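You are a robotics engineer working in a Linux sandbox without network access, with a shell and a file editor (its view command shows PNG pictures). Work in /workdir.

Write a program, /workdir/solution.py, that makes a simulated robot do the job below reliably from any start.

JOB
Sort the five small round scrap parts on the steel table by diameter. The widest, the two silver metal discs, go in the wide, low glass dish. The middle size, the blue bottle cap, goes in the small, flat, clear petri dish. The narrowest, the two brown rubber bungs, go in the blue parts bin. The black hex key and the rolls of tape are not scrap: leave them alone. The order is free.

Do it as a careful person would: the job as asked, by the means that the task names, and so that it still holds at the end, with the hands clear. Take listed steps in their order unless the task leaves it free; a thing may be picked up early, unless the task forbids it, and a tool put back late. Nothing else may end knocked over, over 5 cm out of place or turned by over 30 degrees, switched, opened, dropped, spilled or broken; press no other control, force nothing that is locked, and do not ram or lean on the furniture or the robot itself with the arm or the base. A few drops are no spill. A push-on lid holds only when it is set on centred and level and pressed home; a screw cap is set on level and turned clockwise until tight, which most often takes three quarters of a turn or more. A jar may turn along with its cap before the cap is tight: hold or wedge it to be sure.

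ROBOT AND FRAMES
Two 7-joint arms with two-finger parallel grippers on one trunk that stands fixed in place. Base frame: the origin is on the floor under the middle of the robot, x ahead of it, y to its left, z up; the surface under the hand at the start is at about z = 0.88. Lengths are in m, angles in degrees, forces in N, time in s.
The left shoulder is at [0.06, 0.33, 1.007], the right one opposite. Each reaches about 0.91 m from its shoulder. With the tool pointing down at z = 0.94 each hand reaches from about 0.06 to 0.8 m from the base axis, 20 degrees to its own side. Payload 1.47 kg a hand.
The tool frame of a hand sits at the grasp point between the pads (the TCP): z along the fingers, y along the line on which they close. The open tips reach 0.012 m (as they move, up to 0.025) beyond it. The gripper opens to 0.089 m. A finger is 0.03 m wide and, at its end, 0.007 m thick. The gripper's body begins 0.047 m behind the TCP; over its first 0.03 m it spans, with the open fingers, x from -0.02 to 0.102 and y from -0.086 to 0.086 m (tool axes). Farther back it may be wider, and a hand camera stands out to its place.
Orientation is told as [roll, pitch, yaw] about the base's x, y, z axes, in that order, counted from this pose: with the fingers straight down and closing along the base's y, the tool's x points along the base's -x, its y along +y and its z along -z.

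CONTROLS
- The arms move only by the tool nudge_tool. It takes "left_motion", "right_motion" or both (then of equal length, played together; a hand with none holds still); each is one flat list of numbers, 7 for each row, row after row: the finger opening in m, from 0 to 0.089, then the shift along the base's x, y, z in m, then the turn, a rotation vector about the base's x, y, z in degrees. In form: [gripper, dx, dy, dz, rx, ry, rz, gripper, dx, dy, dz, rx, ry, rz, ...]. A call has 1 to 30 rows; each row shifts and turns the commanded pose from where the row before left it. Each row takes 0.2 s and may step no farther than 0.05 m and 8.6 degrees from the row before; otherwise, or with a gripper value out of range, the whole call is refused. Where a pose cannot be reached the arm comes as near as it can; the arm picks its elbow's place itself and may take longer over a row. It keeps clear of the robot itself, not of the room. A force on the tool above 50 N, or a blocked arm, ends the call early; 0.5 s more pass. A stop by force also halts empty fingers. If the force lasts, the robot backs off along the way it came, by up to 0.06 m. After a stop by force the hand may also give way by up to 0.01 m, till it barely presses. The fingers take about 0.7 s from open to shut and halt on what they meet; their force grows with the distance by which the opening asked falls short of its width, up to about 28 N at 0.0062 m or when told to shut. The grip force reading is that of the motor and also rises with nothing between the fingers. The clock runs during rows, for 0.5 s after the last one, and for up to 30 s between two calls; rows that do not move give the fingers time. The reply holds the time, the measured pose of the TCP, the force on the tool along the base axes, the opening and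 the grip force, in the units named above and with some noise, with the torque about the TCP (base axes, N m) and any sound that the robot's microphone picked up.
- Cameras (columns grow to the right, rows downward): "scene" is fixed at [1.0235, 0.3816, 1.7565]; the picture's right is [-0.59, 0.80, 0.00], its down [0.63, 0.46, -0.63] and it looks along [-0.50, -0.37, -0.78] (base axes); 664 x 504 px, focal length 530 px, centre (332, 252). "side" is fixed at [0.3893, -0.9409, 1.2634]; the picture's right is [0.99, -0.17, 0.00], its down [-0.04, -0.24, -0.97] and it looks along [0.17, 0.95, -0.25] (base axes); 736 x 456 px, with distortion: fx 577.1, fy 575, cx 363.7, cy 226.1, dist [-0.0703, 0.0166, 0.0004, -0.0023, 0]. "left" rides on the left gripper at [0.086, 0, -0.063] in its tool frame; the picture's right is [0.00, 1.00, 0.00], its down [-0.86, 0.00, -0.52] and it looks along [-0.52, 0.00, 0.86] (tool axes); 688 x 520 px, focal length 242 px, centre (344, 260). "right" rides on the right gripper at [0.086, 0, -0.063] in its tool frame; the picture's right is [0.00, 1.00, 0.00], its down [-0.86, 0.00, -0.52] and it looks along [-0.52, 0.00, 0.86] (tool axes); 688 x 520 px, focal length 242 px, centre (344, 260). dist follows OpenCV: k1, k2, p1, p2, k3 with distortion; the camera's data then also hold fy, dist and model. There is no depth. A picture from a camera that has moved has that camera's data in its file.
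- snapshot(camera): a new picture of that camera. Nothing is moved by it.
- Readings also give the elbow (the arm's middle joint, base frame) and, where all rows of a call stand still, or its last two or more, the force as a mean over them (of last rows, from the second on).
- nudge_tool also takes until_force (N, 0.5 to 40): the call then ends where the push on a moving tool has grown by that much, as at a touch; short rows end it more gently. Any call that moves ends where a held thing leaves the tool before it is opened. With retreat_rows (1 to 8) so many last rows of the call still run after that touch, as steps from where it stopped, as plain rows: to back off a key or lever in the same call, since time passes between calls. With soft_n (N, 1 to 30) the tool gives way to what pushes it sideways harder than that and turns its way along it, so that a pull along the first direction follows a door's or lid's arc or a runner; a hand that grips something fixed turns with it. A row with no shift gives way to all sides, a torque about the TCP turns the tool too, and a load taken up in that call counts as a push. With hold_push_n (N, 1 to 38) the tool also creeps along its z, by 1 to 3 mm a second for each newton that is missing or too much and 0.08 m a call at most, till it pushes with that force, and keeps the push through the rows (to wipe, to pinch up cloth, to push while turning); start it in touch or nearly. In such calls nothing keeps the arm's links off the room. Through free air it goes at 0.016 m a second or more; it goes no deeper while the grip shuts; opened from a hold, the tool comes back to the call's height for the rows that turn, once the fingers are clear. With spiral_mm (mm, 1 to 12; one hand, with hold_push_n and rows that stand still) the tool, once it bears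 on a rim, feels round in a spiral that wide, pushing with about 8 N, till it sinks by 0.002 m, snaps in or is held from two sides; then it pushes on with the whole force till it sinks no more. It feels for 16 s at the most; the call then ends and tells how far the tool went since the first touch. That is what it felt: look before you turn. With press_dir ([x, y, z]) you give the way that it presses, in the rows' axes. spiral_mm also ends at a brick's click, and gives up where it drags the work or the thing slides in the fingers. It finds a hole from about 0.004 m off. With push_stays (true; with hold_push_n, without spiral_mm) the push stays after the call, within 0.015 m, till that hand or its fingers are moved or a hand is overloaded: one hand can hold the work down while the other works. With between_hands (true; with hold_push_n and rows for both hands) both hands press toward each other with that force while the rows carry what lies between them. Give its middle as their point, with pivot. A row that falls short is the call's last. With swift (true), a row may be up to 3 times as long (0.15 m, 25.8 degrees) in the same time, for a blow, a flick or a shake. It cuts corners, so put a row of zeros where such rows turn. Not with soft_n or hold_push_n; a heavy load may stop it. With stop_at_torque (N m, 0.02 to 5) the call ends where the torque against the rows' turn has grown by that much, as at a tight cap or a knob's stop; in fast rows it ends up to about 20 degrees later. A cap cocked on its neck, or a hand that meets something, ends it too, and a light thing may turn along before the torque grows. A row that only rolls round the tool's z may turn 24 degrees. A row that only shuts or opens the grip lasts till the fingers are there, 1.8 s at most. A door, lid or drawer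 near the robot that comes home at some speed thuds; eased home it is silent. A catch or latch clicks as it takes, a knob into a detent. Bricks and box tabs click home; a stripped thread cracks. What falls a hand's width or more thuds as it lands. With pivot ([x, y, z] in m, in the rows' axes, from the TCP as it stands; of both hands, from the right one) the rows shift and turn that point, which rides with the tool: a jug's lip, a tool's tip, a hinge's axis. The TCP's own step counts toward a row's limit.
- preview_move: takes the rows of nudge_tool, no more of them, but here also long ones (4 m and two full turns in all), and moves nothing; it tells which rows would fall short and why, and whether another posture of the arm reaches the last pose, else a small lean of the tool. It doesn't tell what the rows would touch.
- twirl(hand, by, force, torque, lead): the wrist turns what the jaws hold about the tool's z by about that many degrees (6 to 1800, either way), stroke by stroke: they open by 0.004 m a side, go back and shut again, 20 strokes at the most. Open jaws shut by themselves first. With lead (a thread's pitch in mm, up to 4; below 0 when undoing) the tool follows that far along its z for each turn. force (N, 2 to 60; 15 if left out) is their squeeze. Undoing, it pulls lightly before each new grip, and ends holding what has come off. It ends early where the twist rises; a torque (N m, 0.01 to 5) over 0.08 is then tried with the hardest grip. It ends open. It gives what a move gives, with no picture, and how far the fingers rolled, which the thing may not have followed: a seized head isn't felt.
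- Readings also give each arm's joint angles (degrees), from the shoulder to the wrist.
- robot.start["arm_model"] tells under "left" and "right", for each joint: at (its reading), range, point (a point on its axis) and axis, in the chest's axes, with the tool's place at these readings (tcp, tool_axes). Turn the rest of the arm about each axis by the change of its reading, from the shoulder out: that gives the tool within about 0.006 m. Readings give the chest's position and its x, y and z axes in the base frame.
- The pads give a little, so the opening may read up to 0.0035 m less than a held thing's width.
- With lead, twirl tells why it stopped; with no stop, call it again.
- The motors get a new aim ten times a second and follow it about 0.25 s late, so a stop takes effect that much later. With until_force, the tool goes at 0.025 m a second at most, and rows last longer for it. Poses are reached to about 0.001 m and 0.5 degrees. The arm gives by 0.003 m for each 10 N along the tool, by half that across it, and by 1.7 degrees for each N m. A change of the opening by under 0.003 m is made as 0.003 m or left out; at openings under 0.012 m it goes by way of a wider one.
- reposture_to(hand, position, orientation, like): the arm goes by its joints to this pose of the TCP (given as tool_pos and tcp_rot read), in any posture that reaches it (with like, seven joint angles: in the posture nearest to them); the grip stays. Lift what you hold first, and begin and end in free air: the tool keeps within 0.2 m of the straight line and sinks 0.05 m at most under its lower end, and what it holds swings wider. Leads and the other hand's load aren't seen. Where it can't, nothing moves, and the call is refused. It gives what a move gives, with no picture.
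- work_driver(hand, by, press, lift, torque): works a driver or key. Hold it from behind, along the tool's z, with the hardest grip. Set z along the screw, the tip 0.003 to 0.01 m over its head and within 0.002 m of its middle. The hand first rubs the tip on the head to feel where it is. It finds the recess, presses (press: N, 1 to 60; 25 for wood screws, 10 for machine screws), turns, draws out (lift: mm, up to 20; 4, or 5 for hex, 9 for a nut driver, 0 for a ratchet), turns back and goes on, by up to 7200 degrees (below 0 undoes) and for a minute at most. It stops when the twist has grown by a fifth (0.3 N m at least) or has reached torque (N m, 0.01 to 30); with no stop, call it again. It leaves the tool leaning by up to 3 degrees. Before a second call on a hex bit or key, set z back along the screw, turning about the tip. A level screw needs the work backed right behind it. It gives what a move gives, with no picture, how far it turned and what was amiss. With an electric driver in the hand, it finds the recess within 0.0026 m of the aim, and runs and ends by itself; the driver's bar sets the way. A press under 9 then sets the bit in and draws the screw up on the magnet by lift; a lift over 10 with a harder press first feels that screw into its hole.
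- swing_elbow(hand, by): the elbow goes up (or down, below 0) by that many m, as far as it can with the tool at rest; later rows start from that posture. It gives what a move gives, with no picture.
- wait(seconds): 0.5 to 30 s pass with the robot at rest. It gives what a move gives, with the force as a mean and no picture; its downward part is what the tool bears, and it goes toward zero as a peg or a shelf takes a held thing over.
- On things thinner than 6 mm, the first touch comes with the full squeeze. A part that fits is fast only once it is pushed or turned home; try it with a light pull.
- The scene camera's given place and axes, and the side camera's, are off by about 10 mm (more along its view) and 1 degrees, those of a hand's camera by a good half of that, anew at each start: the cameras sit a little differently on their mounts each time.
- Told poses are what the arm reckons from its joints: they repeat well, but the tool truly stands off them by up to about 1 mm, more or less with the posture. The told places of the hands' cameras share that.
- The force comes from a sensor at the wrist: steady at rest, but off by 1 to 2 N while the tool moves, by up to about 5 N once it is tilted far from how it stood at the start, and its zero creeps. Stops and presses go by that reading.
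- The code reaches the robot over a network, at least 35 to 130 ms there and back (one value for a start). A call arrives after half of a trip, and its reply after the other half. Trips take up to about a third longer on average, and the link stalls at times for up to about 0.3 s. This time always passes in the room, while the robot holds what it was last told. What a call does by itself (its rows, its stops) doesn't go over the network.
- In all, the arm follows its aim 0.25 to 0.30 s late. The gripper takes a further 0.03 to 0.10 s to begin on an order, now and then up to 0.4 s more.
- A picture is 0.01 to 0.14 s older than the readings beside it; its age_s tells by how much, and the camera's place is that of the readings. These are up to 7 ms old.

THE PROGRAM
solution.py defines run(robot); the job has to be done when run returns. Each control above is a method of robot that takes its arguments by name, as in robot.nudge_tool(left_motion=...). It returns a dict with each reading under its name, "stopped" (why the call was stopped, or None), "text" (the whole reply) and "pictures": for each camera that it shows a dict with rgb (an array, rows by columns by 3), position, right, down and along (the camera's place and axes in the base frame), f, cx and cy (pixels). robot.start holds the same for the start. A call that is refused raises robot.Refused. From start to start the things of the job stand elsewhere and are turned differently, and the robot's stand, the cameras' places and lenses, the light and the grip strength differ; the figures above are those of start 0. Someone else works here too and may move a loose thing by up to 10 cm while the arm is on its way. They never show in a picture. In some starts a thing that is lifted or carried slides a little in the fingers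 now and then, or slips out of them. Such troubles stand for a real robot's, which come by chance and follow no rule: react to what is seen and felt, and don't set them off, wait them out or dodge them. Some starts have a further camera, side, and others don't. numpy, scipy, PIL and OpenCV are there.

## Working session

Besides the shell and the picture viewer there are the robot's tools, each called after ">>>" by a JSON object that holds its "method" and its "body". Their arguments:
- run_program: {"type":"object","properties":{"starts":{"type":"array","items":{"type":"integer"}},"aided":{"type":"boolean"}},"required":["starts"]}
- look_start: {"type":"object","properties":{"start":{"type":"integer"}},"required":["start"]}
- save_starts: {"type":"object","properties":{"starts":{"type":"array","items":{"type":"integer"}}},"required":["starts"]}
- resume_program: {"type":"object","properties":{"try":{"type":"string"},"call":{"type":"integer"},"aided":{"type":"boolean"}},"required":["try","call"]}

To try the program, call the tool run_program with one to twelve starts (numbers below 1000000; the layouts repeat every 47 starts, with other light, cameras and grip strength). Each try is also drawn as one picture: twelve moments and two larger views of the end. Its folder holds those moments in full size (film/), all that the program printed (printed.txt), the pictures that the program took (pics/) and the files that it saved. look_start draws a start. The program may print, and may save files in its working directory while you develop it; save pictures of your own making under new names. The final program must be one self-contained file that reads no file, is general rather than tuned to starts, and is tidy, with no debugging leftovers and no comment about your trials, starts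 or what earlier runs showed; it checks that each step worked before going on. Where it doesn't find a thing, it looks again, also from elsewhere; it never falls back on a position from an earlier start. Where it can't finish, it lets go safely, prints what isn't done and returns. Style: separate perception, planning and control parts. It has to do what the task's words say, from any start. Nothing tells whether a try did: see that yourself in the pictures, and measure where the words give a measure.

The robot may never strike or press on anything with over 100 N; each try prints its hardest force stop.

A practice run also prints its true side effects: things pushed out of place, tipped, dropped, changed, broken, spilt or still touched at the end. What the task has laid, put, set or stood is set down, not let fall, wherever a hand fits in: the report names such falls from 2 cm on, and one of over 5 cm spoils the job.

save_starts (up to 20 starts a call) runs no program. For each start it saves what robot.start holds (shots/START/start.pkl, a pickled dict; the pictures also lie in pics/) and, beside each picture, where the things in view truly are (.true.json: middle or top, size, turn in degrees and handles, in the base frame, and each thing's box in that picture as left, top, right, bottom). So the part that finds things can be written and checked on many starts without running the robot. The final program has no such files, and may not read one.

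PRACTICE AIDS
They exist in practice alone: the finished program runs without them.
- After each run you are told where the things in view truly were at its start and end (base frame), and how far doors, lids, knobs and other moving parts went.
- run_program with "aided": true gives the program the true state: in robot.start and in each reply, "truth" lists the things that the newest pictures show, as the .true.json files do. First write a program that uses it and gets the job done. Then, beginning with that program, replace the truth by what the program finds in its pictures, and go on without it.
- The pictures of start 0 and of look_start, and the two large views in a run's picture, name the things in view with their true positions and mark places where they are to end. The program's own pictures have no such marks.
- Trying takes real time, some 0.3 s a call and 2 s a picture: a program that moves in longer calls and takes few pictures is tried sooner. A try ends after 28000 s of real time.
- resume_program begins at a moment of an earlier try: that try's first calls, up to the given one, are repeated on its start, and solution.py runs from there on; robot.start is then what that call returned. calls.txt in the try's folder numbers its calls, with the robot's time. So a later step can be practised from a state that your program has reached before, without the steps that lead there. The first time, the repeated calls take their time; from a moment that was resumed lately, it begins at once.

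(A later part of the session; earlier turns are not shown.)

```bash
cd /workdir/dev; cat src/30_control.py
```

```text
# ======================================================================================
# Control
# ======================================================================================

TRAVEL_STEP, NEAR_STEP, SLIDE_STEP, TOUCH_STEP = 0.035, 0.015, 0.008, 0.0015   # shift per row
TURN_STEP, MAX_SWING_STEP = 7 * DEG, 42 * DEG
MAX_ROWS = 30
TOUCH_FORCE, SLIDE_FORCE = 5.0, 20.0
GENTLE_DROP = 0.02   # if a bung would have more than this under it when let go, the bin is drawn closer first
MAX_TRIES, MAX_SEARCHES, MAX_BIN_DRAWS, MAX_STEPS = 8, 3, 4, 70
MAST = np.array([*chain((0, 0, 0.75), (0, 0, 1.5), 0.03, 0.04), (0, 0, 1.55, 0.07)])


class Trouble(Exception):
    """A step did not work; the job goes on from a fresh look."""


class Refusal(Trouble):
    """The robot turned a call down, and nothing has moved."""


class Slip(Trouble):
    """A part has left the fingers, not far from where `part` stands."""

    def __init__(self, part):
        super().__init__(f"the {part.kind} slipped out of the fingers")
        self.part = part


class Hand:
    """The moves and the readings of one arm."""

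    def __init__(self, robot, readings, side):
        self.robot, self.readings, self.side = robot, readings, side
        self.arm = Arm(robot.start, side)
        self.opening = OPEN
        self.load = None
        self.way_out = None   # poses that lead back out of a tight spot
        self.bumps = []
        self.resting = False
        self.resting_body = self.body()   # where the arm is whenever the other one works

    @property
    def posture(self):
        return np.radians(self.readings[f"{self.side}_joint angles"])

    @property
    def gap(self):
        return self.readings[f"{self.side}_finger_gap"]

    @property
    def pose(self):
        turn = Rotation.from_euler("xyz", self.readings[f"{self.side}_tcp_rot"], degrees=True).as_matrix()
        return self.arm.pose(np.array(self.readings[f"{self.side}_tool_pos"]), turn * [-1, 1, -1], self.posture)

    def spheres(self, *gaps):
        """The hand and its load in the tool frame, with the fingers as they are and at further gaps."""
        shapes = [hand_spheres(np.clip(gap, 0, OPEN)) for gap in (self.gap, *gaps)]
        return np.unique(np.vstack(shapes + ([self.load.spheres()] if self.load else [])), axis=0)

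    def body(self):
        """The whole arm as spheres in the base frame."""
        pose = self.pose
        return np.vstack([self.arm.links(self.posture[None])[0],
                          carry_spheres(self.spheres(), pose[:3], self.arm.rotation(pose))])

    def call(self, control, **arguments):
        """Calls the robot, and tells why it stopped early if it did."""
        try:
            reply = control(**arguments)
        except self.robot.Refused as refusal:
            raise Refusal(f"the {self.side} arm refused: {refusal}") from None
        self.readings.update(reply)
        self.resting = False
        return reply["stopped"]

    def rows(self, start, end, step):
        for count in itertools.count(1 + int(abs(end[ROLL] - start[ROLL]) / (3 * TURN_STEP))):
            poses = np.linspace(start, end, count + 1)
            rotations = Rotation.from_matrix(self.arm.rotation(poses))
            shifts, turns = np.diff(poses[:, :3], axis=0), (rotations[1:] * rotations[:-1].inv()).as_rotvec()
            if np.linalg.norm(shifts[0]) <= step and np.linalg.norm(turns, axis=1).max() <= TURN_STEP:
                return np.column_stack([np.full(count, self.opening), shifts, np.degrees(turns)])

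    def move(self, corners, step, **options):
        """Moves through poses without a halt, and tells why it stopped early if it did."""
        corners = [self.pose, *corners]
        rows = np.vstack([self.rows(a, b, step) for a, b in zip(corners, corners[1:])])
        for batch in np.array_split(rows, 1 + (len(rows) - 1) // MAX_ROWS):
            stopped = self.call(self.robot.nudge_tool, **{f"{self.side}_motion": batch.ravel().tolist()}, **options)
            if stopped:
                return stopped
        return None

    def travel(self, corners, step=TRAVEL_STEP):
        """Goes from pose to pose through free air, and checks the arrival and the load at each."""
        for corner in corners:
            start = self.pose
            if path_progress(np.array([start, corner]))[-1] > 0.002:
                stopped = self.move([corner], step)
                self.check_load()
                if stopped:
                    self.back_off(start)
                if stopped or np.linalg.norm(self.pose[:3] - corner[:3]) > 0.015:
                    raise Trouble(f"the {self.side} arm didn't arrive: {stopped or 'out of reach'}")

    def back_off(self, start):
        """Notes where the arm ran into something, and goes back a little the way it came."""
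        self.bumps.append(self.arm.links(self.posture[None])[0])
        share = min(0.12 / path_progress(np.array([start, self.pose]))[-1], 1)
        self.move([self.pose + share * (start - self.pose)], NEAR_STEP)

    def swing(self, postures):
        """Swings the elbow by the joints, in steps that leave the tool at rest, and tells whether it got there."""
        for q, position, axes in zip(postures, *self.arm.tool(postures)[:2]):
            if np.abs(self.posture - q).max() > MAX_SWING_STEP:
                return False
            orientation = Rotation.from_matrix(axes * [-1, 1, -1]).as_euler("xyz", degrees=True)
            try:
                stopped = self.call(self.robot.reposture_to, hand=self.side, position=position.tolist(),
                                    orientation=orientation.tolist(), like=np.degrees(q).tolist())
            except Refusal:
                return False
            self.check_load()
            if stopped:
                self.bumps.append(self.arm.links(self.posture[None])[0])
                raise Trouble(f"the {self.side} elbow was stopped: {stopped}")
        return np.abs(self.posture - postures[-1]).max() < 10 * DEG

    def follow(self, route):
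        """Goes along a route, and tells whether it got to the end. It halts if the elbow doesn't swing as planned."""
        self.travel(route.before)
        if len(route.swing) and not self.swing(route.swing[1::2]):
            return False
        self.travel(route.after)
        return True

    def grip(self, opening):
        if abs(opening - self.opening) > 0.002:
            self.opening = opening
            self.call(self.robot.nudge_tool, **{f"{self.side}_motion": [opening, 0, 0, 0, 0, 0, 0]})

    def check_load(self):
        if self.load and self.gap < 0.5 * min(self.load.width, GRIPS[self.load.kind][0]):
            part, self.load = Thing(self.load.kind, self.pose[:2]), None
            raise Slip(part)

    def enter(self, goal, press=0.0):
        """Goes down from a goal's hover, feeling for a touch, and tells how far above the goal it ends."""
        hover, above, final = goal.approach()
        self.way_out = np.array([above, hover])
        near = final + 0.006 * np.eye(6)[Z] if press else final
        stopped = self.move([hover, above, near], NEAR_STEP, until_force=TOUCH_FORCE)
        if press and not stopped:
            self.move([final - press * np.eye(6)[Z]], TOUCH_STEP, until_force=TOUCH_FORCE)
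        self.check_load()
        return self.pose[Z] - final[Z]

    def withdraw(self):
        """Goes back the way it entered, if it is still down there."""
        if self.way_out is not None:
            corners, self.way_out = self.way_out, None
            self.travel([corner for corner in corners if corner[Z] > self.pose[Z]], NEAR_STEP)


@dataclass
class Transfer:
    """Which hand is to carry a part, at what pitch it takes it, and how well that will go."""
    hand: Hand
    pitch: float
    cost: float
    drop: float


class Sorter:
    """Does the job part by part, with one arm at a time."""

    def __init__(self, robot):
        self.robot = robot
        readings = dict(robot.start)
        self.hands = [Hand(robot, readings, side) for side in SIDES]
        self.shoulders = np.array([hand.arm.shoulder for hand in self.hands])
        self.first_body = self.body()
        self.cameras = list(robot.start["pictures"])
        self.world = World(robot.start["pictures"])
        self.snags = []   # the hands whose plans have failed over the matter in hand
        self.bin_draws = 0
        self.bin_origin = self.bin_left = None   # the bin before it was first slid, and after the last slide

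    def body(self):
        return np.vstack([hand.body() for hand in self.hands])

    def nearest_hands(self, xy):
        return sorted(self.hands, key=lambda hand: np.linalg.norm(hand.arm.shoulder[:2] - xy))

    # ---- looking

    def look(self, cameras, pictures=None):
        """Takes pictures, and returns the things that they confirm."""
        pictures = pictures or {name: self.robot.snapshot(camera=name)["pictures"][name] for name in cameras}
        return self.world.observe(pictures, self.body(), [hand.load.kind for hand in self.hands if hand.load])

    def look_closely(self, xy, *hands):
        """Brings a hand's camera over a place, and returns the things that it confirms."""
        for hand in hands or [hand for hand in self.hands if hand.load] or self.nearest_hands(xy):
            self.make_room(hand)
            if self.drive(hand, self.planner(hand).views(xy, hand.spheres()), hand.spheres()):
                return self.look([hand.side])
        return []

    def search(self, kinds):
        """Looks for missing things of these kinds, with all cameras and then closely, place by place."""
        if self.world.missing(kinds):
            self.look(self.cameras)
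        for xy in self.world.places_to_search(kinds):
            if not self.world.missing(kinds):
                break
            self.look_closely(xy)

    def verify(self, thing, *hands):
        """Makes sure of a thing by a close look."""
        if thing not in self.look_closely(thing.xy, *hands):
            self.world.dismiss(thing)
            raise Trouble(f"the {thing.kind} isn't where it was")
        return True

    def find(self, kind):
        self.search([kind])
        if self.world.missing([kind]):
            raise Trouble(f"the {kind} can't be seen")
        return self.world.of_kind(kind)[0]

    # ---- getting about

    def planner(self, hand, *ignored):
        others = np.vstack([MAST] + [other.resting_body for other in self.hands if other is not hand])
        room = Room(self.first_body, self.shoulders, self.world.area())
        self.world.clutter.shrink(min(len(self.snags) // 2, 2))
        obstacles = Obstacles(self.world.things, self.world.clutter, room, others, hand.bumps).without(*ignored)
        return Planner(hand.arm, obstacles, hand.pose, hand.posture, bool(hand.load), len(self.snags))

    def snag(self, hand, reason):
        """Notes a failed plan, so that the next one is drawn afresh, tighter, and rather for the other hand."""
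        self.snags.append(hand)
        return Trouble(reason)

    def drive(self, hand, goals, spheres, entry_cost=None):
        """Takes the hand to the hover of one of the goals and returns that goal, or None if there is no way."""
        for may_swing in (True, False, True, False):
            route = self.planner(hand).route(goals, spheres, entry_cost, may_swing)
            if route and hand.follow(route):
                return route.goal
            if may_swing and not route:
                break
        return None

    def rest(self, hand):
        if not hand.resting:
            if not self.drive(hand, self.planner(hand).rests(self.world.middle(), hand.spheres()), hand.spheres()):
                raise self.snag(hand, f"the {hand.side} arm has no free way up")
            hand.resting, hand.resting_body = True, hand.body()

    def make_room(self, hand):
        for other in self.hands:
            if other is not hand:
                self.rest(other)

    def go_to_hover(self, hand, goals, *touched):
        """Takes the hand to the hover of one of the goals, from where it may touch the given things."""
        if goals:
            goals = [goal for goal in goals if goal.gap == goals[0].gap]
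            spheres = hand.spheres(goals[0].gap)
            entering = spheres if hand.load else hand_spheres(goals[0].gap)
            entry_cost = partial(self.planner(hand, *touched).approach_cost, spheres=entering)
            goal = self.drive(hand, goals, spheres, entry_cost)
            if goal:
                return goal, entering
        raise self.snag(hand, f"the {hand.side} arm has no free way there")

    def arrive(self, hand, thing, find_goals, *touched):
        """Takes the hand over a thing, and returns a goal that fits the thing as it is seen from there."""
        self.make_room(hand)
        verified = False
        for _ in range(5):
            before = replace(thing)
            goal, entering = self.go_to_hover(hand, find_goals(self.planner(hand, *touched)), *touched)
            if not hand.load:
                hand.grip(goal.gap)
            if thing not in self.look([hand.side]) and not verified:
                verified = self.verify(thing, hand)
                continue
            shift = thing.xy - before.xy
            turn = abs(wrap(thing.yaw - before.yaw)) if thing.kind == "bin" or thing.tilt else 0.0
            goal = goal.shifted(shift)
            if np.linalg.norm(hand.pose[:3] - goal.hover[:3]) < 0.015 and turn < 6 * DEG and thing.tilt == before.tilt:
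                if self.planner(hand, *touched).approach_cost(hand.posture[None], [goal], entering)[0] < BLOCKED:
                    return goal
        raise self.snag(hand, f"no steady way to the {thing.kind}")

    # ---- handling

    def take(self, hand, part, pitch):
        pitches = (pitch - 3 * DEG, pitch + 3 * DEG)
        goal = self.arrive(hand, part, lambda planner: planner.grasps(part, pitches) or planner.grasps(part), part)
        load = self.planner(hand).load(part, goal)
        self.world.touched.add(part.kind)
        if hand.enter(goal) > 0.006:
            raise Trouble(f"the fingers met something above the {part.kind}")
        hand.grip(0.0)
        if not 0.75 * load.width < hand.gap < 1.15 * load.width + 0.002:
            width = hand.gap
            hand.grip(min(max(goal.gap, width + 0.01), OPEN))
            raise Trouble(f"the fingers closed to {1000 * width:.0f} mm on the {part.kind}")
        hand.load = load
        self.world.forget(part)
        hand.withdraw()

    def set_down(self, hand, goal, floor):
        """Lowers the load till it touches, lets go, and looks whether it is there."""
        if hand.enter(goal, press=0.0 if goal.drop else 0.004) + goal.drop > max(goal.drop + 0.004, 0.015):
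            hand.withdraw()
            raise Trouble(f"the {hand.load.kind} met something on the way down")
        pose, load = hand.pose, hand.load
        part = Thing(load.kind, (pose[:3] + hand.arm.rotation(pose) @ load.centre)[:2], floor=floor)
        hand.load = None
        hand.grip(max(goal.gap, hand.gap + 0.008))
        self.world.expect(part)
        hand.withdraw()
        if part not in self.look([hand.side]) and part not in self.look_closely(part.xy, hand):
            raise Trouble(f"the {part.kind} doesn't show where it was set down")

    def put_home(self, hand, max_drop):
        """Carries the load to its container; if that fails it looks about and tries again."""
        def goals(planner):
            return [goal for goal in planner.places_in(hand.load, container) if goal.drop <= max_drop]

        for remaining in (2, 1, 0):
            container = self.find(HOME[hand.load.kind])
            try:
                return self.set_down(hand, self.arrive(hand, container, goals), TABLE + FLOOR)
            except Trouble:
                if not hand.load or not remaining:
                    raise

    def put_aside(self, hand, spot_cost=lambda xy: 0.0):
        """Sets the load down on free table."""
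        self.make_room(hand)
        for _ in range(3):
            goals = self.planner(hand).spots(hand.load, self.world.area(), spot_cost)
            goal, entering = self.go_to_hover(hand, goals)
            self.look([hand.side])
            if self.planner(hand).approach_cost(hand.posture[None], [goal], entering)[0] < BLOCKED:
                return self.set_down(hand, goal, TABLE)
        raise Trouble("no free spot on the table")

    def slide_bin(self, hand, box, shift, turn):
        """Pinches the bin's rim and slides it over the table, with what is in it."""
        def target():
            return replace(box, xy=box.xy + shift, yaw=box.yaw + turn)

        goal = self.arrive(hand, box, lambda planner: planner.bin_holds(box, target()))
        start, end, planner = replace(box), target(), self.planner(hand)
        if planner.slide_cost(box, end.xy[None], np.array([end.yaw]))[0] >= BLOCKED:
            raise Trouble("something is in the bin's way")
        if hand.enter(goal) > 0.008:
            raise Trouble("the fingers met the bin's rim")
        hand.grip(0.0)
        path = planner.slide_path(goal, start, end)
        hand.move(path[1:], SLIDE_STEP, until_force=SLIDE_FORCE)
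        left = np.linalg.norm(hand.pose[:2] - path[-1, :2]) / (np.linalg.norm(path[0, :2] - path[-1, :2]) + 0.003)
        share = 1.0 if left < 0.05 else max(1 - left, 0.0)
        hand.way_out = planner.slid(hand.way_out, start, end, share)
        hand.grip(BIN_HOLD_GAP)
        self.bin_origin = self.bin_place(box)
        self.world.expect_moved(box, share * shift, share * turn)
        self.bin_left = replace(box)
        hand.withdraw()
        self.look(self.cameras)

    def bin_place(self, box):
        """Where the bin belongs: where it stood at first, unless someone else has given it a new place."""
        return self.bin_origin if self.bin_left and box.near(self.bin_left, 0.035, 15 * DEG) else replace(box)

    # ---- deciding

    def reluctance(self, hand):
        return 0.7 * hand.resting + 2.0 * self.snags.count(hand)

    def best_transfer(self, part, container):
        """The best way for one hand to take a part to a container, or None."""
        options = []
        for hand in self.nearest_hands(container.xy):
            planner = self.planner(hand, part)
            if max(np.linalg.norm(hand.arm.shoulder[:2] - thing.xy) for thing in (part, container)) > 0.97:
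                continue
            for pitches in (PITCHES, (18 * DEG, PITCHES[1]), (38 * DEG, PITCHES[1])):
                grasps = planner.grasps(part, pitches)
                if not grasps:
                    break
                places = planner.places_in(planner.load(part, grasps[0]), container)
                if places:
                    cost = grasps[0].cost + places[0].cost + self.reluctance(hand)
                    options.append(Transfer(hand, grasps[0].final[PITCH], cost, places[0].drop))
                if places or part.kind == "bung":
                    break
            if options and options[-1].cost < 2.0:
                break
        return min(options, key=lambda option: option.cost, default=None)

    def hand_over(self, part, spot_cost):
        """Moves a part to a better spot on the table, with whichever hand can take it."""
        options = [(self.planner(hand, part).grasps(part), hand) for hand in self.hands]
        options = [(grasps[0], hand) for grasps, hand in options if grasps]
        if not options:
            self.verify(part)
            raise self.snag(None, f"no hand can get at the {part.kind}")
        grasp, hand = min(options, key=lambda option: option[0].cost + self.reluctance(option[1]))
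        self.take(hand, part, grasp.final[PITCH])
        self.put_aside(hand, spot_cost)

    def slide_to_any(self, box, targets, reversible=False):
        """Slides the bin to the first of the targets that a hand can manage, and tells whether there was one."""
        for target in targets:
            options = []
            for hand in self.hands:
                holds = self.planner(hand).bin_holds(box, target)
                if holds and (not reversible or self.planner(hand).supposing(box, target).bin_holds(target, box)):
                    options.append((holds[0].cost + self.reluctance(hand), hand))
            if options:
                hand = min(options, key=lambda option: option[0])[1]
                self.slide_bin(hand, box, target.xy - box.xy, wrap(target.yaw - box.yaw))
                return True
        return False

    def draw_bin_closer(self, box):
        """Slides the bin to where a hand gets down into it and no bung is hemmed in, and tells whether it did."""
        if self.bin_draws == MAX_BIN_DRAWS or len(self.snags) > MAX_TRIES // 2 or self.bin_displaced():
            return False
        self.bin_draws += 1
        bungs = [bung for bung in self.world.of_kind("bung") if not self.world.at_home(bung)]

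        def leaves_room(target):
            return all(any(self.planner(hand, bung).supposing(box, target).grasps(bung)
                           for hand in self.nearest_hands(bung.xy)) for bung in bungs)

        targets = self.planner(self.hands[0]).bin_places_in_reach(box, self.shoulders, bungs)
        return self.slide_to_any(box, filter(leaves_room, targets), reversible=True)

    def bin_displaced(self):
        return any(not box.near(self.bin_place(box), 0.025, 12 * DEG) for box in self.world.of_kind("bin"))

    def put_bin_back(self):
        box = self.find("bin")
        if not self.slide_to_any(box, self.planner(self.hands[0]).bin_places_near(box, self.bin_place(box))):
            raise self.snag(None, "the bin can't be slid back")

    def sort(self, part):
        """Takes one step toward getting a part into its container."""
        container = self.find(HOME[part.kind])
        transfer = self.best_transfer(part, container)
        if part.kind == "bung" and (not transfer or transfer.drop > GENTLE_DROP) and self.draw_bin_closer(container):
            return
        if transfer:
            self.take(transfer.hand, part, transfer.pitch)
            self.put_home(transfer.hand, max(transfer.drop, GENTLE_DROP) + 0.015)
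        else:
            hand = self.nearest_hands(container.xy)[0]
            grasps = self.planner(hand, part).grasps(part)
            if grasps and grasps[0].cost < 1.5:
                self.verify(container)
                raise self.snag(None, f"there is no room for the {part.kind} in the {container.kind}")
            self.hand_over(part, lambda xy: 20 * np.maximum(np.linalg.norm(xy - hand.arm.shoulder[:2], axis=1) - 0.62, 0))

    def recover(self):
        """Frees the hands after a trouble and takes a fresh look."""
        for hand in self.hands:
            if not hand.load and hand.opening == 0:
                hand.grip(GRIPS["cap"][0])
            hand.withdraw()
            if not hand.resting:
                self.look([hand.side])
            if hand.load:
                self.put_aside(hand)
        self.survey()

    def survey(self):
        for hand in self.hands:
            self.rest(hand)
        self.look(self.cameras)

    def next_step(self, tries):
        """The next thing to do, as what it is about and an action, or None when nothing more can be done."""
        parts = [part for kind in ("cap", "disc", "bung") for part in self.world.of_kind(kind)]
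        steps = [(part, partial(self.sort, part)) for part in parts if not self.world.at_home(part)]
        steps += [(kind, partial(self.search, [kind])) for kind in self.world.missing(COUNT) if tries[kind] < MAX_SEARCHES]
        steps += [("tidying", self.put_bin_back)] * self.bin_displaced()
        steps = [step for step in steps if tries[step[0]] < MAX_TRIES]
        return min(steps, key=lambda step: tries[step[0]] // 2 + 2.5 * (step[0] == "tidying"), default=None)

    def work(self):
        self.look(self.cameras, self.robot.start["pictures"])
        action, tries, snags = self.survey, Counter(), defaultdict(list)
        for _ in range(MAX_STEPS):
            try:
                action()
            except Trouble as trouble:
                print(f"Trouble: {trouble}.")
                if isinstance(trouble, Slip):
                    self.world.forget(trouble.part)
                if action != self.recover:
                    action = self.recover
                    continue
            step = self.next_step(tries)
            if step:
                matter, action = step
                tries[matter] += 1
                self.snags = snags[matter]
            elif action in (self.survey, self.recover):
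                break
            else:
                action = self.survey

    def report(self):
        undone = [f"a {part.kind} is not in the {HOME[part.kind]}" for kind in HOME for part in self.world.of_kind(kind)
                  if not self.world.at_home(part)]
        undone += [f"a {kind} wasn't found" for kind in self.world.missing(COUNT)]
        undone += ["the bin is not back in its place"] * self.bin_displaced()
        print("Not done: " + "; ".join(undone) + "." if undone else "All five parts are sorted.")


def run(robot):
    sorter = Sorter(robot)
    sorter.work()
    sorter.report()
```

View /workdir/runs/014_start10/film.png

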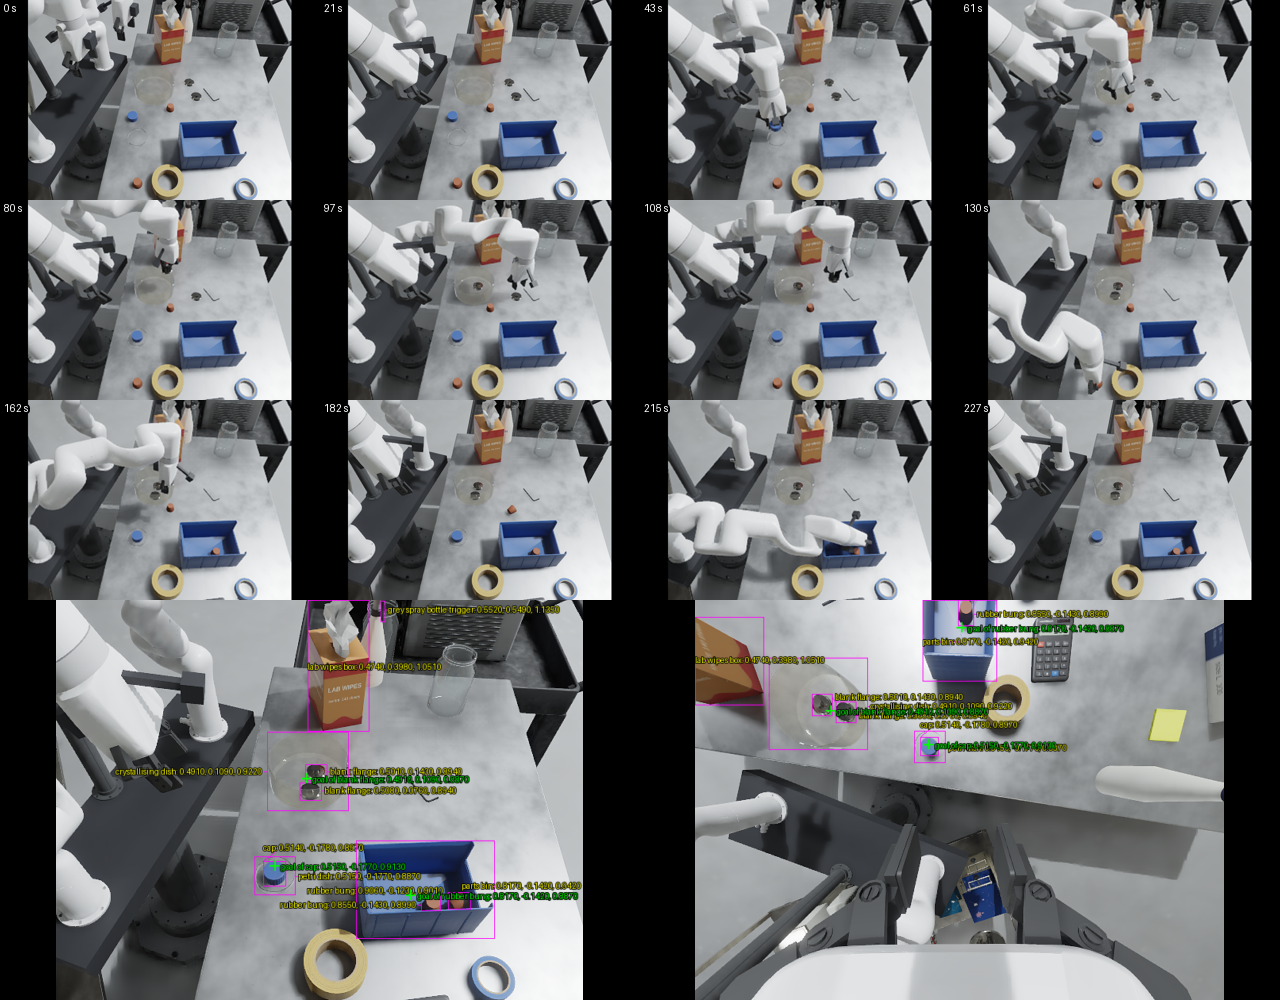

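```bash
cd /workdir/runs; ls 014_start10 014_start10/film; cat 014_start10/printed.txt; echo; cat 014_start13/printed.txt; wc 014_start13/trace.txt
```

```text
014_start10:
calls.pkl
calls.txt
film
film.png
log.pkl
pics
printed.txt
solution.py
trace.txt

014_start10/film:
00_0s.png
01_21s.png
02_43s.png
03_61s.png
04_80s.png
05_97s.png
06_108s.png
07_130s.png
08_162s.png
09_182s.png
10_215s.png
11_227s.png
Trouble: the bung slipped out of the fingers.
Trouble: the bung doesn't show where it was set down.
All five parts are sorted.
calls 123 t 227 cpu 43 take 6 look_closely 1 recover 2 swing 2

Trouble: the fingers closed to 0 mm on the disc.
Trouble: no hand can get at the disc.
Trouble: no hand can get at the disc.
Trouble: no hand can get at the disc.
Trouble: no hand can get at the disc.
All five parts are sorted.
calls 155 t 282 cpu 68 take 6 hand_over 4 look_closely 4 recover 5 swing 4
  286  3523 22709 014_start13/trace.txt
```

```bash
cd /workdir/runs; grep -n -E "set_down|draw_bin|slide|transfer|Trouble" 014_start10/trace.txt | cut -c1-220; echo; sed -n 1,140p 014_start13/trace.txt | cut -c1-200
```

```text
15:best_transfer cap(0.453,-0.085) petri(0.515,-0.178) cpu 11
32:set_down left goal c1.2 d0 [ 0.513 -0.174  0.922] [-10.  15.   0.] 0.884 cpu 15
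43:best_transfer disc(0.651,0.225) dish(0.492,0.109) cpu 15
69:set_down left goal c0.4 d0 [0.501 0.143 0.919] [-84.  -3.   0.] 0.884 cpu 18
80:best_transfer disc(0.708,0.143) dish(0.492,0.110) cpu 18
99:set_down left goal c0.2 d0 [0.509 0.078 0.919] [-34.   4.   0.] 0.884 cpu 21
110:best_transfer bung(0.589,-0.364) bin(0.818,-0.143,111,0) cpu 21
128:set_down right goal c3.3 d0 [ 0.829 -0.152  0.924] [-67.   9.  30.] 0.884 cpu 25
139:best_transfer bung(0.606,0.023) bin(0.818,-0.143,112,0) cpu 25
154:Trouble: the bung slipped out of the fingers.
168:best_transfer bung(0.706,0.039,0,180) bin(0.818,-0.144,112,0) cpu 33
186:set_down right goal c7.8 d17 [ 0.856 -0.104  0.934] [ 77.  27. -30.] 0.884 cpu 38
198:Trouble: the bung doesn't show where it was set down.

  seen *cap(0.489,-0.053) *bung(0.525,-0.293) *bung(0.655,0.071) *petri(0.509,-0.167) *disc(0.688,0.258) *bin(0.734,-0.047,322,0) *disc(0.897,0.111) *dish(0.481,0.172)
survey cpu 7
  #1 nudge l n24 g0.089 t13 [0.5082, 0.2896, 1.3501] [28, -16, -23, 80, 8, 82, -24] gap 0.0887 F [0.3, 2.4, 1.4]  
  #2 nudge r n24 g0.089 t19 [0.5071, -0.2918, 1.3501] [35, -18, -27, 82, 3, 81, -19] gap 0.0887 F [-0.5, 0.1, 0.3]  
  #3 snap scene pic 4
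  #4 snap right pic 5
  #5 snap left pic 6
  #6 snap side pic 7
  seen *cap(0.489,-0.050) *bung(0.525,-0.289) *bung(0.654,0.074) *petri(0.508,-0.165) *disc(0.687,0.260) *bin(0.734,-0.044,322,0) *disc(0.896,0.114) *dish(0.481,0.175)
sort cap(0.489,-0.050) cpu 12
search  cpu 12
best_transfer cap(0.489,-0.050) petri(0.508,-0.165) cpu 12
  -> ('right', np.float64(2.3), 0, 0)
take right cap(0.489,-0.050) -0.0 cpu 13
  #7 nudge r n13 g0.089 t28 [0.4893, -0.0491, 0.9852] [44, 8, -11, 105, 2, 68, -23] gap 0.0887 F [-0.2, 0.4, -0.3]  
  #8 nudge r n1 g0.073 t29 [0.4886, -0.0489, 0.9843] [44, 8, -11, 105, 2, 68, -23] gap 0.0727 F [-0.4, 0.0, 0.1]  
  #9 snap right pic 8
  seen *cap(0.489,-0.049) bung(0.525,-0.289) bung(0.654,0.074) *petri(0.508,-0.164) disc(0.687,0.260) bin(0.734,-0.044,322,0) disc(0.896,0.114) dish(0.481,0.175)
enter goal c0.0 d0 [ 0.489 -0.049  0.915] [21.  0.  0.] cpu 14
  #10 nudge r n7 g0.073 F t32 [0.4899, -0.0495, 0.9152] [43, 12, -10, 112, 2, 57, -23] gap 0.0727 F [-0.1, 0.0, 0.2]  
  #11 nudge r n1 g0.000 t34 [0.4902, -0.0495, 0.9149] [43, 11, -10, 112, 2, 57, -23] gap 0.0464 F [-0.3, 0.0, 0.0]  
  #12 nudge r n2 g0.000 t35 [0.4891, -0.0495, 0.9303] [43, 10, -10, 110, 2, 60, -23] gap 0.0464 F [-0.1, -0.1, -0.2]  
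  #13 nudge r n4 g0.000 t37 [0.4892, -0.0489, 0.9856] [42, 8, -10, 105, 1, 67, -22] gap 0.0464 F [-0.2, -0.1, -0.1]  
search  cpu 14
  #14 nudge r n4 g0.000 t38 [0.5081, -0.1646, 0.989] [35, 1, -15, 113, 0, 67, -16] gap 0.0464 F [0.1, 0.1, 0.5]  
  #15 snap right pic 9
  seen *bung(0.526,-0.289) bung(0.654,0.074) *petri(0.509,-0.164) disc(0.687,0.260) bin(0.734,-0.044,322,0) disc(0.896,0.114) dish(0.481,0.175)
set_down right goal c1.6 d0 [ 0.509 -0.164  0.919] [16.  0.  0.] 0.884 cpu 14
enter goal c1.6 d0 [ 0.509 -0.164  0.919] [16.  0.  0.] cpu 14
  #16 nudge r n6 g0.000 F t42 [0.5083, -0.1635, 0.9245] [35, 4, -15, 119, 1, 56, -17] gap 0.0464 F [-0.1, -0.2, 0.0]  
  #17 nudge r n7 g0.000 F t44 [0.5082, -0.1636, 0.9188] [35, 5, -15, 120, 1, 56, -18] gap 0.0464 F [-0.2, -0.2, 0.5] stopped in row 7 (right hand): the force on the tool changed by as much as was aske
  #18 nudge r n1 g0.055 t45 [0.5082, -0.1636, 0.9187] [35, 5, -15, 120, 1, 56, -18] gap 0.0553 F [-0.3, -0.3, 0.2]  
  #19 nudge r n2 g0.055 t46 [0.5085, -0.1645, 0.9344] [35, 4, -15, 118, 1, 58, -17] gap 0.0556 F [-0.3, -0.1, 0.2]  
  #20 nudge r n4 g0.055 t48 [0.5079, -0.1639, 0.9893] [34, 1, -14, 112, 0, 67, -16] gap 0.0553 F [-0.1, -0.2, 0.1]  
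  #21 snap right pic 10
  seen *bung(0.526,-0.289) bung(0.654,0.074) *petri(0.509,-0.163) disc(0.687,0.260) bin(0.734,-0.044,322,0) disc(0.896,0.114) dish(0.481,0.175) *cap(0.509,-0.163)
sort disc(0.687,0.260) cpu 14
search  cpu 14
best_transfer disc(0.687,0.260) dish(0.481,0.175) cpu 14
  -> ('left', np.float64(1.8), 0, 0)
take left disc(0.687,0.260) 0.0 cpu 15
  #22 nudge r n6 g0.055 t51 [0.5082, -0.1633, 1.1691] [33, 4, -13, 79, 1, 97, -17] gap 0.0553 F [-0.2, 0.0, -0.2]  
  #23 nudge r n7 g0.055 t53 [0.5083, -0.2905, 1.3505] [29, -16, -23, 81, 6, 82, -21] gap 0.0553 F [-0.2, 0.5, 0.2]  
  #24 nudge l n8 g0.089 t56 [0.6179, 0.2715, 1.1239] [25, 8, -24, 86, 10, 75, -29] gap 0.0887 F [-0.2, 1.0, 0.8]  
swing  cpu 16
  #25 repos l n0 g0.000 t58 [0.6178, 0.2714, 1.1246] [51, 11, -54, 86, 17, 76, -34] gap 0.0887 F [0.1, 1.1, 0.4]  
  #26 repos l n0 g0.000 t59 [0.618, 0.2718, 1.1242] [64, 19, -74, 85, 27, 79, -40] gap 0.0887 F [0.1, 1.1, 0.3]  
  #27 repos l n0 g0.000 t60 [0.618, 0.2714, 1.1247] [68, 35, -93, 83, 46, 89, -50] gap 0.0887 F [-0.1, 1.2, 0.4]  
  #28 nudge l n5 g0.089 t62 [0.6867, 0.2593, 0.9822] [44, 53, -72, 66, 49, 91, -46] gap 0.0887 F [-0.2, 0.1, -0.5]  
  #29 nudge l n1 g0.050 t63 [0.6861, 0.2603, 0.9825] [44, 53, -72, 66, 49, 91, -46] gap 0.05 F [0.0, 0.0, -0.1]  
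  #30 snap left pic 11
  seen bung(0.526,-0.289) *bung(0.654,0.075) petri(0.509,-0.163) *disc(0.686,0.261) bin(0.734,-0.044,322,0) disc(0.896,0.114) *dish(0.481,0.175) cap(0.509,-0.163)
enter goal c0.8 d0 [0.686 0.261 0.913] [-24.   0.   0.] cpu 16
  #31 nudge l n7 g0.050 F t67 [0.6865, 0.2602, 0.9133] [48, 56, -71, 75, 53, 83, -50] gap 0.05 F [0.0, 0.1, -0.3]  
  #32 nudge l n1 g0.000 t68 [0.6864, 0.2601, 0.9134] [48, 56, -71, 76, 53, 83, -50] gap 0.0 F [-0.1, 0.2, 0.0]  
  #33 nudge l n1 g0.050 t69 [0.6864, 0.2601, 0.9134] [48, 56, -71, 76, 53, 83, -50] gap 0.0504 F [-0.1, 0.2, -0.1]  
Trouble: the fingers closed to 0 mm on the disc.
recover cpu 16
  #34 nudge l n2 g0.050 t70 [0.6864, 0.2601, 0.9287] [47, 56, -71, 73, 51, 85, -48] gap 0.0504 F [-0.1, 0.2, -0.4]  
  #35 nudge l n4 g0.050 t72 [0.6861, 0.2614, 0.9835] [44, 53, -73, 66, 50, 92, -47] gap 0.0504 F [0.0, 0.1, -0.5]  
  #36 snap left pic 12
  seen bung(0.526,-0.289) *bung(0.654,0.076) petri(0.509,-0.163) bin(0.734,-0.044,322,0) disc(0.896,0.114) *dish(0.481,0.175) cap(0.509,-0.163) *disc(0.740,0.334)
survey cpu 17
  #37 nudge l n12 g0.050 t76 [0.5082, 0.2899, 1.3498] [96, 28, -136, 77, 52, 100, -46] gap 0.0504 F [0.8, 2.5, 1.7]  
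  #38 snap scene pic 13
  #39 snap right pic 14
  #40 snap left pic 15
  #41 snap side pic 16
  seen *bung(0.526,-0.289) *bung(0.654,0.075) *petri(0.509,-0.164) *bin(0.734,-0.043,322,0) *disc(0.896,0.115) *dish(0.481,0.175) *cap(0.509,-0.164) *disc(0.740,0.334)
sort disc(0.896,0.115) cpu 21
search  cpu 21
best_transfer disc(0.896,0.115) dish(0.481,0.175) cpu 21
  -> ('left', np.float64(3.5), 0, 45)
take left disc(0.896,0.115) 0.782 cpu 22
  #42 nudge l n16 g0.050 t85 [0.875, 0.121, 0.9872] [40, 68, -66, 51, 83, 47, -36] gap 0.0504 F [0.1, 3.5, 2.6]  
  #43 snap left pic 17
  seen bung(0.526,-0.289) bung(0.654,0.075) petri(0.509,-0.164) bin(0.734,-0.043,322,0) *disc(0.897,0.115) dish(0.481,0.175) cap(0.509,-0.164) disc(0.740,0.334)
enter goal c2.1 d0 [0.891 0.117 0.917] [-5. 45.  0.] cpu 23
  #44 nudge l n7 g0.050 F t89 [0.8907, 0.1177, 0.9166] [37, 77, -65, 45, 88, 42, -35] gap 0.0504 F [0.4, 3.5, 2.8]  
  #45 nudge l n1 g0.000 t91 [0.8907, 0.1175, 0.9166] [37, 77, -65, 45, 87, 42, -35] gap 0.0236 F [0.2, 3.5, 4.2]  
  #46 nudge l n2 g0.000 t92 [0.8901, 0.118, 0.9299] [36, 76, -65, 44, 86, 44, -35] gap 0.0236 F [0.2, 3.7, 1.6]  
  #47 nudge l n4 g0.000 t93 [0.8762, 0.1228, 0.9875] [40, 68, -66, 50, 83, 47, -35] gap 0.0236 F [0.3, 3.7, 1.2]  
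search  cpu 23
  #48 nudge l n2 g0.000 t96 [0.8737, 0.1225, 1.0329] [38, 66, -68, 46, 79, 51, -32] gap 0.0236 F [0.6, 3.4, 1.4]  
  #49 nudge l n2 g0.000 t97 [0.8327, 0.1326, 1.0314] [53, 62, -74, 67, 80, 47, -31] gap 0.0236 F [0.4, 3.6, 1.6]  
swing  cpu 24
  #50 repos l n0 g0.000 t98 [0.8323, 0.1334, 1.0319] [45, 48, -49, 70, 53, 34, -25] gap 0.0236 F [0.3, 4.3, 1.3]  
  #51 repos l n0 g0.000 t100 [0.8314, 0.1328, 1.0324] [35, 42, -30, 72, 32, 27, -15] gap 0.0236 F [0.5, 3.9, 1.6]  
  #52 repos l n0 g0.000 t101 [0.8316, 0.1331, 1.0317] [22, 38, -10, 73, 8, 24, -2] gap 0.0236 F [0.2, 3.9, 1.5]  
  #53 repos l n0 g0.000 t102 [0.8313, 0.1322, 1.0323] [8, 38, 9, 73, -14, 25, 11] gap 0.0236 F [0.2, 3.8, 1.7]  
  #54 nudge l n10 g0.000 t105 [0.5063, 0.2072, 1.0328] [42, -12, -9, 128, -50, 63, 100] gap 0.0236 F [-0.9, 3.6, 1.6]  
  #55 snap left pic 18
  seen bung(0.526,-0.289) *bung(0.655,0.075) petri(0.509,-0.164) bin(0.734,-0.043,322,0) *dish(0.481,0.176) cap(0.509,-0.164) *disc(0.740,0.334)
set_down left goal c0.6 d0 [0.509 0.21  0.922] [59. 43.  0.] 0.884 cpu 24
enter goal c0.6 d0 [0.509 0.21  0.922] [59. 43.  0.] cpu 24
  #56 nudge l n9 g0.000 F t110 [0.5094, 0.2098, 0.9278] [39, -3, -9, 135, -58, 51, 113] gap 0.0236 F [-0.9, 3.0, 1.6]  
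  #57 nudge l n7 g0.000 F t112 [0.5099, 0.2095, 0.9208] [39, -2, -9, 136, -58, 50, 114] gap 0.0232 F [-1.0, 3.4, 2.2] stopped in row 7 (left hand): the force on the tool changed by as much as was aske
  #58 nudge l n1 g0.040 t113 [0.5099, 0.2095, 0.9209] [39, -2, -9, 136, -58, 50, 114] gap 0.0403 F [-0.9, 3.5, 2.7]  
  #59 nudge l n2 g0.040 t114 [0.5092, 0.2107, 0.9376] [39, -4, -9, 135, -57, 52, 112] gap 0.0403 F [-1.0, 3.3, 2.3]  
  #60 nudge l n7 g0.040 t116 [0.5066, 0.2073, 1.0324] [40, -12, -7, 128, -49, 63, 100] gap 0.0403 F [-0.9, 3.3, 2.6]  
  #61 snap left pic 19
  seen bung(0.526,-0.289) *bung(0.655,0.075) petri(0.509,-0.164) bin(0.734,-0.043,322,0) *dish(0.481,0.176) cap(0.509,-0.164) *disc(0.740,0.334) *disc(0.515,0.213)
sort disc(0.740,0.334) cpu 24
search  cpu 24
best_transfer disc(0.740,0.334) dish(0.481,0.176) cpu 24
  -> None
hand_over disc(0.740,0.334)  cpu 26
look_closely [0.74  0.334] cpu 27
  #62 nudge l n6 g0.040 t121 [0.6982, 0.2598, 1.0279] [26, 27, -14, 78, -25, 69, 82] gap 0.0403 F [-0.4, 2.0, 1.8]  
  #63 snap left pic 20
  seen bung(0.526,-0.289) bung(0.655,0.075) petri(0.509,-0.164) bin(0.734,-0.043,322,0) dish(0.481,0.176) cap(0.509,-0.164) *disc(0.740,0.335) disc(0.515,0.213)
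Trouble: no hand can get at the disc.
recover cpu 27
  #64 snap left pic 21
  seen bung(0.526,-0.289) bung(0.655,0.075) petri(0.509,-0.164) bin(0.734,-0.043,322,0) dish(0.481,0.176) cap(0.509,-0.164) *disc(0.740,0.335) disc(0.515,0.213)
survey cpu 27
  #65 nudge l n13 g0.040 t125 [0.5084, 0.2907, 1.3485] [35, -18, -26, 82, 3, 81, -19] gap 0.0403 F [0.7, 2.6, 1.5]  
  #66 snap scene pic 22
  #67 snap right pic 23
  #68 snap left pic 24
  #69 snap side pic 25
  seen *bung(0.526,-0.289) *bung(0.654,0.075) *petri(0.509,-0.164) *bin(0.734,-0.043,322,0) *dish(0.481,0.176) *cap(0.509,-0.164) *disc(0.741,0.334) *disc(0.514,0.213)
sort bung(0.526,-0.289) cpu 31
search  cpu 31
best_transfer bung(0.526,-0.289) bin(0.734,-0.043,322,0) cpu 31
  -> ('right', np.float64(1.1), 0, 0)
take right bung(0.526,-0.289) -0.0 cpu 32
  #70 nudge r n6 g0.055 t132 [0.5258, -0.2891, 1.1672] [27, 1, -22, 82, 0, 96, -22] gap 0.0553 F [-0.1, 0.4, 0.1]  
  #71 nudge r n6 g0.055 t134 [0.5259, -0.289, 0.9863] [26, -1, -20, 115, 0, 66, -21] gap 0.0556 F [0.1, 0.6, 0.4]  
  #72 nudge r n1 g0.059 t135 [0.526, -0.2893, 0.9858] [26, -1, -21, 115, 0, 66, -21] gap 0.0592 F [0.1, 0.2, 0.1]  
  #73 snap right pic 26
  seen *bung(0.526,-0.289) bung(0.654,0.075) *petri(0.509,-0.163) bin(0.734,-0.043,322,0) dish(0.481,0.176) *cap(0.509,-0.164) disc(0.741,0.334) disc(0.514,0.213)
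enter goal c0.0 d0 [ 0.526 -0.289  0.915] [22.  0.  0.] cpu 33
  #74 nudge r n7 g0.059 F t139 [0.5258, -0.289, 0.9153] [25, 3, -20, 122, 1, 55, -23] gap 0.0592 F [-0.1, 0.0, 0.0]  
  #75 nudge r n1 g0.000 t141 [0.526, -0.2889, 0.9155] [25, 3, -20, 122, 1, 55, -23] gap 0.0324 F [-0.1, -0.1, 0.2]  
  #76 nudge r n1 g0.000 t142 [0.5254, -0.2887, 0.9307] [25, 2, -20, 121, 1, 57, -23] gap 0.0324 F [-0.1, 0.7, -0.6]  
  #77 nudge r n4 g0.000 t143 [0.5256, -0.2898, 0.9854] [25, -1, -20, 115, 0, 66, -22] gap 0.0324 F [-0.1, 0.0, -0.8]  
search  cpu 33
  #78 nudge r n9 g0.000 t147 [0.733, -0.0785, 1.0732] [27, 47, -21, 37, 21, 82, 43] gap 0.032 F [-0.2, -0.3, -0.7]  
  #79 snap right pic 27
```

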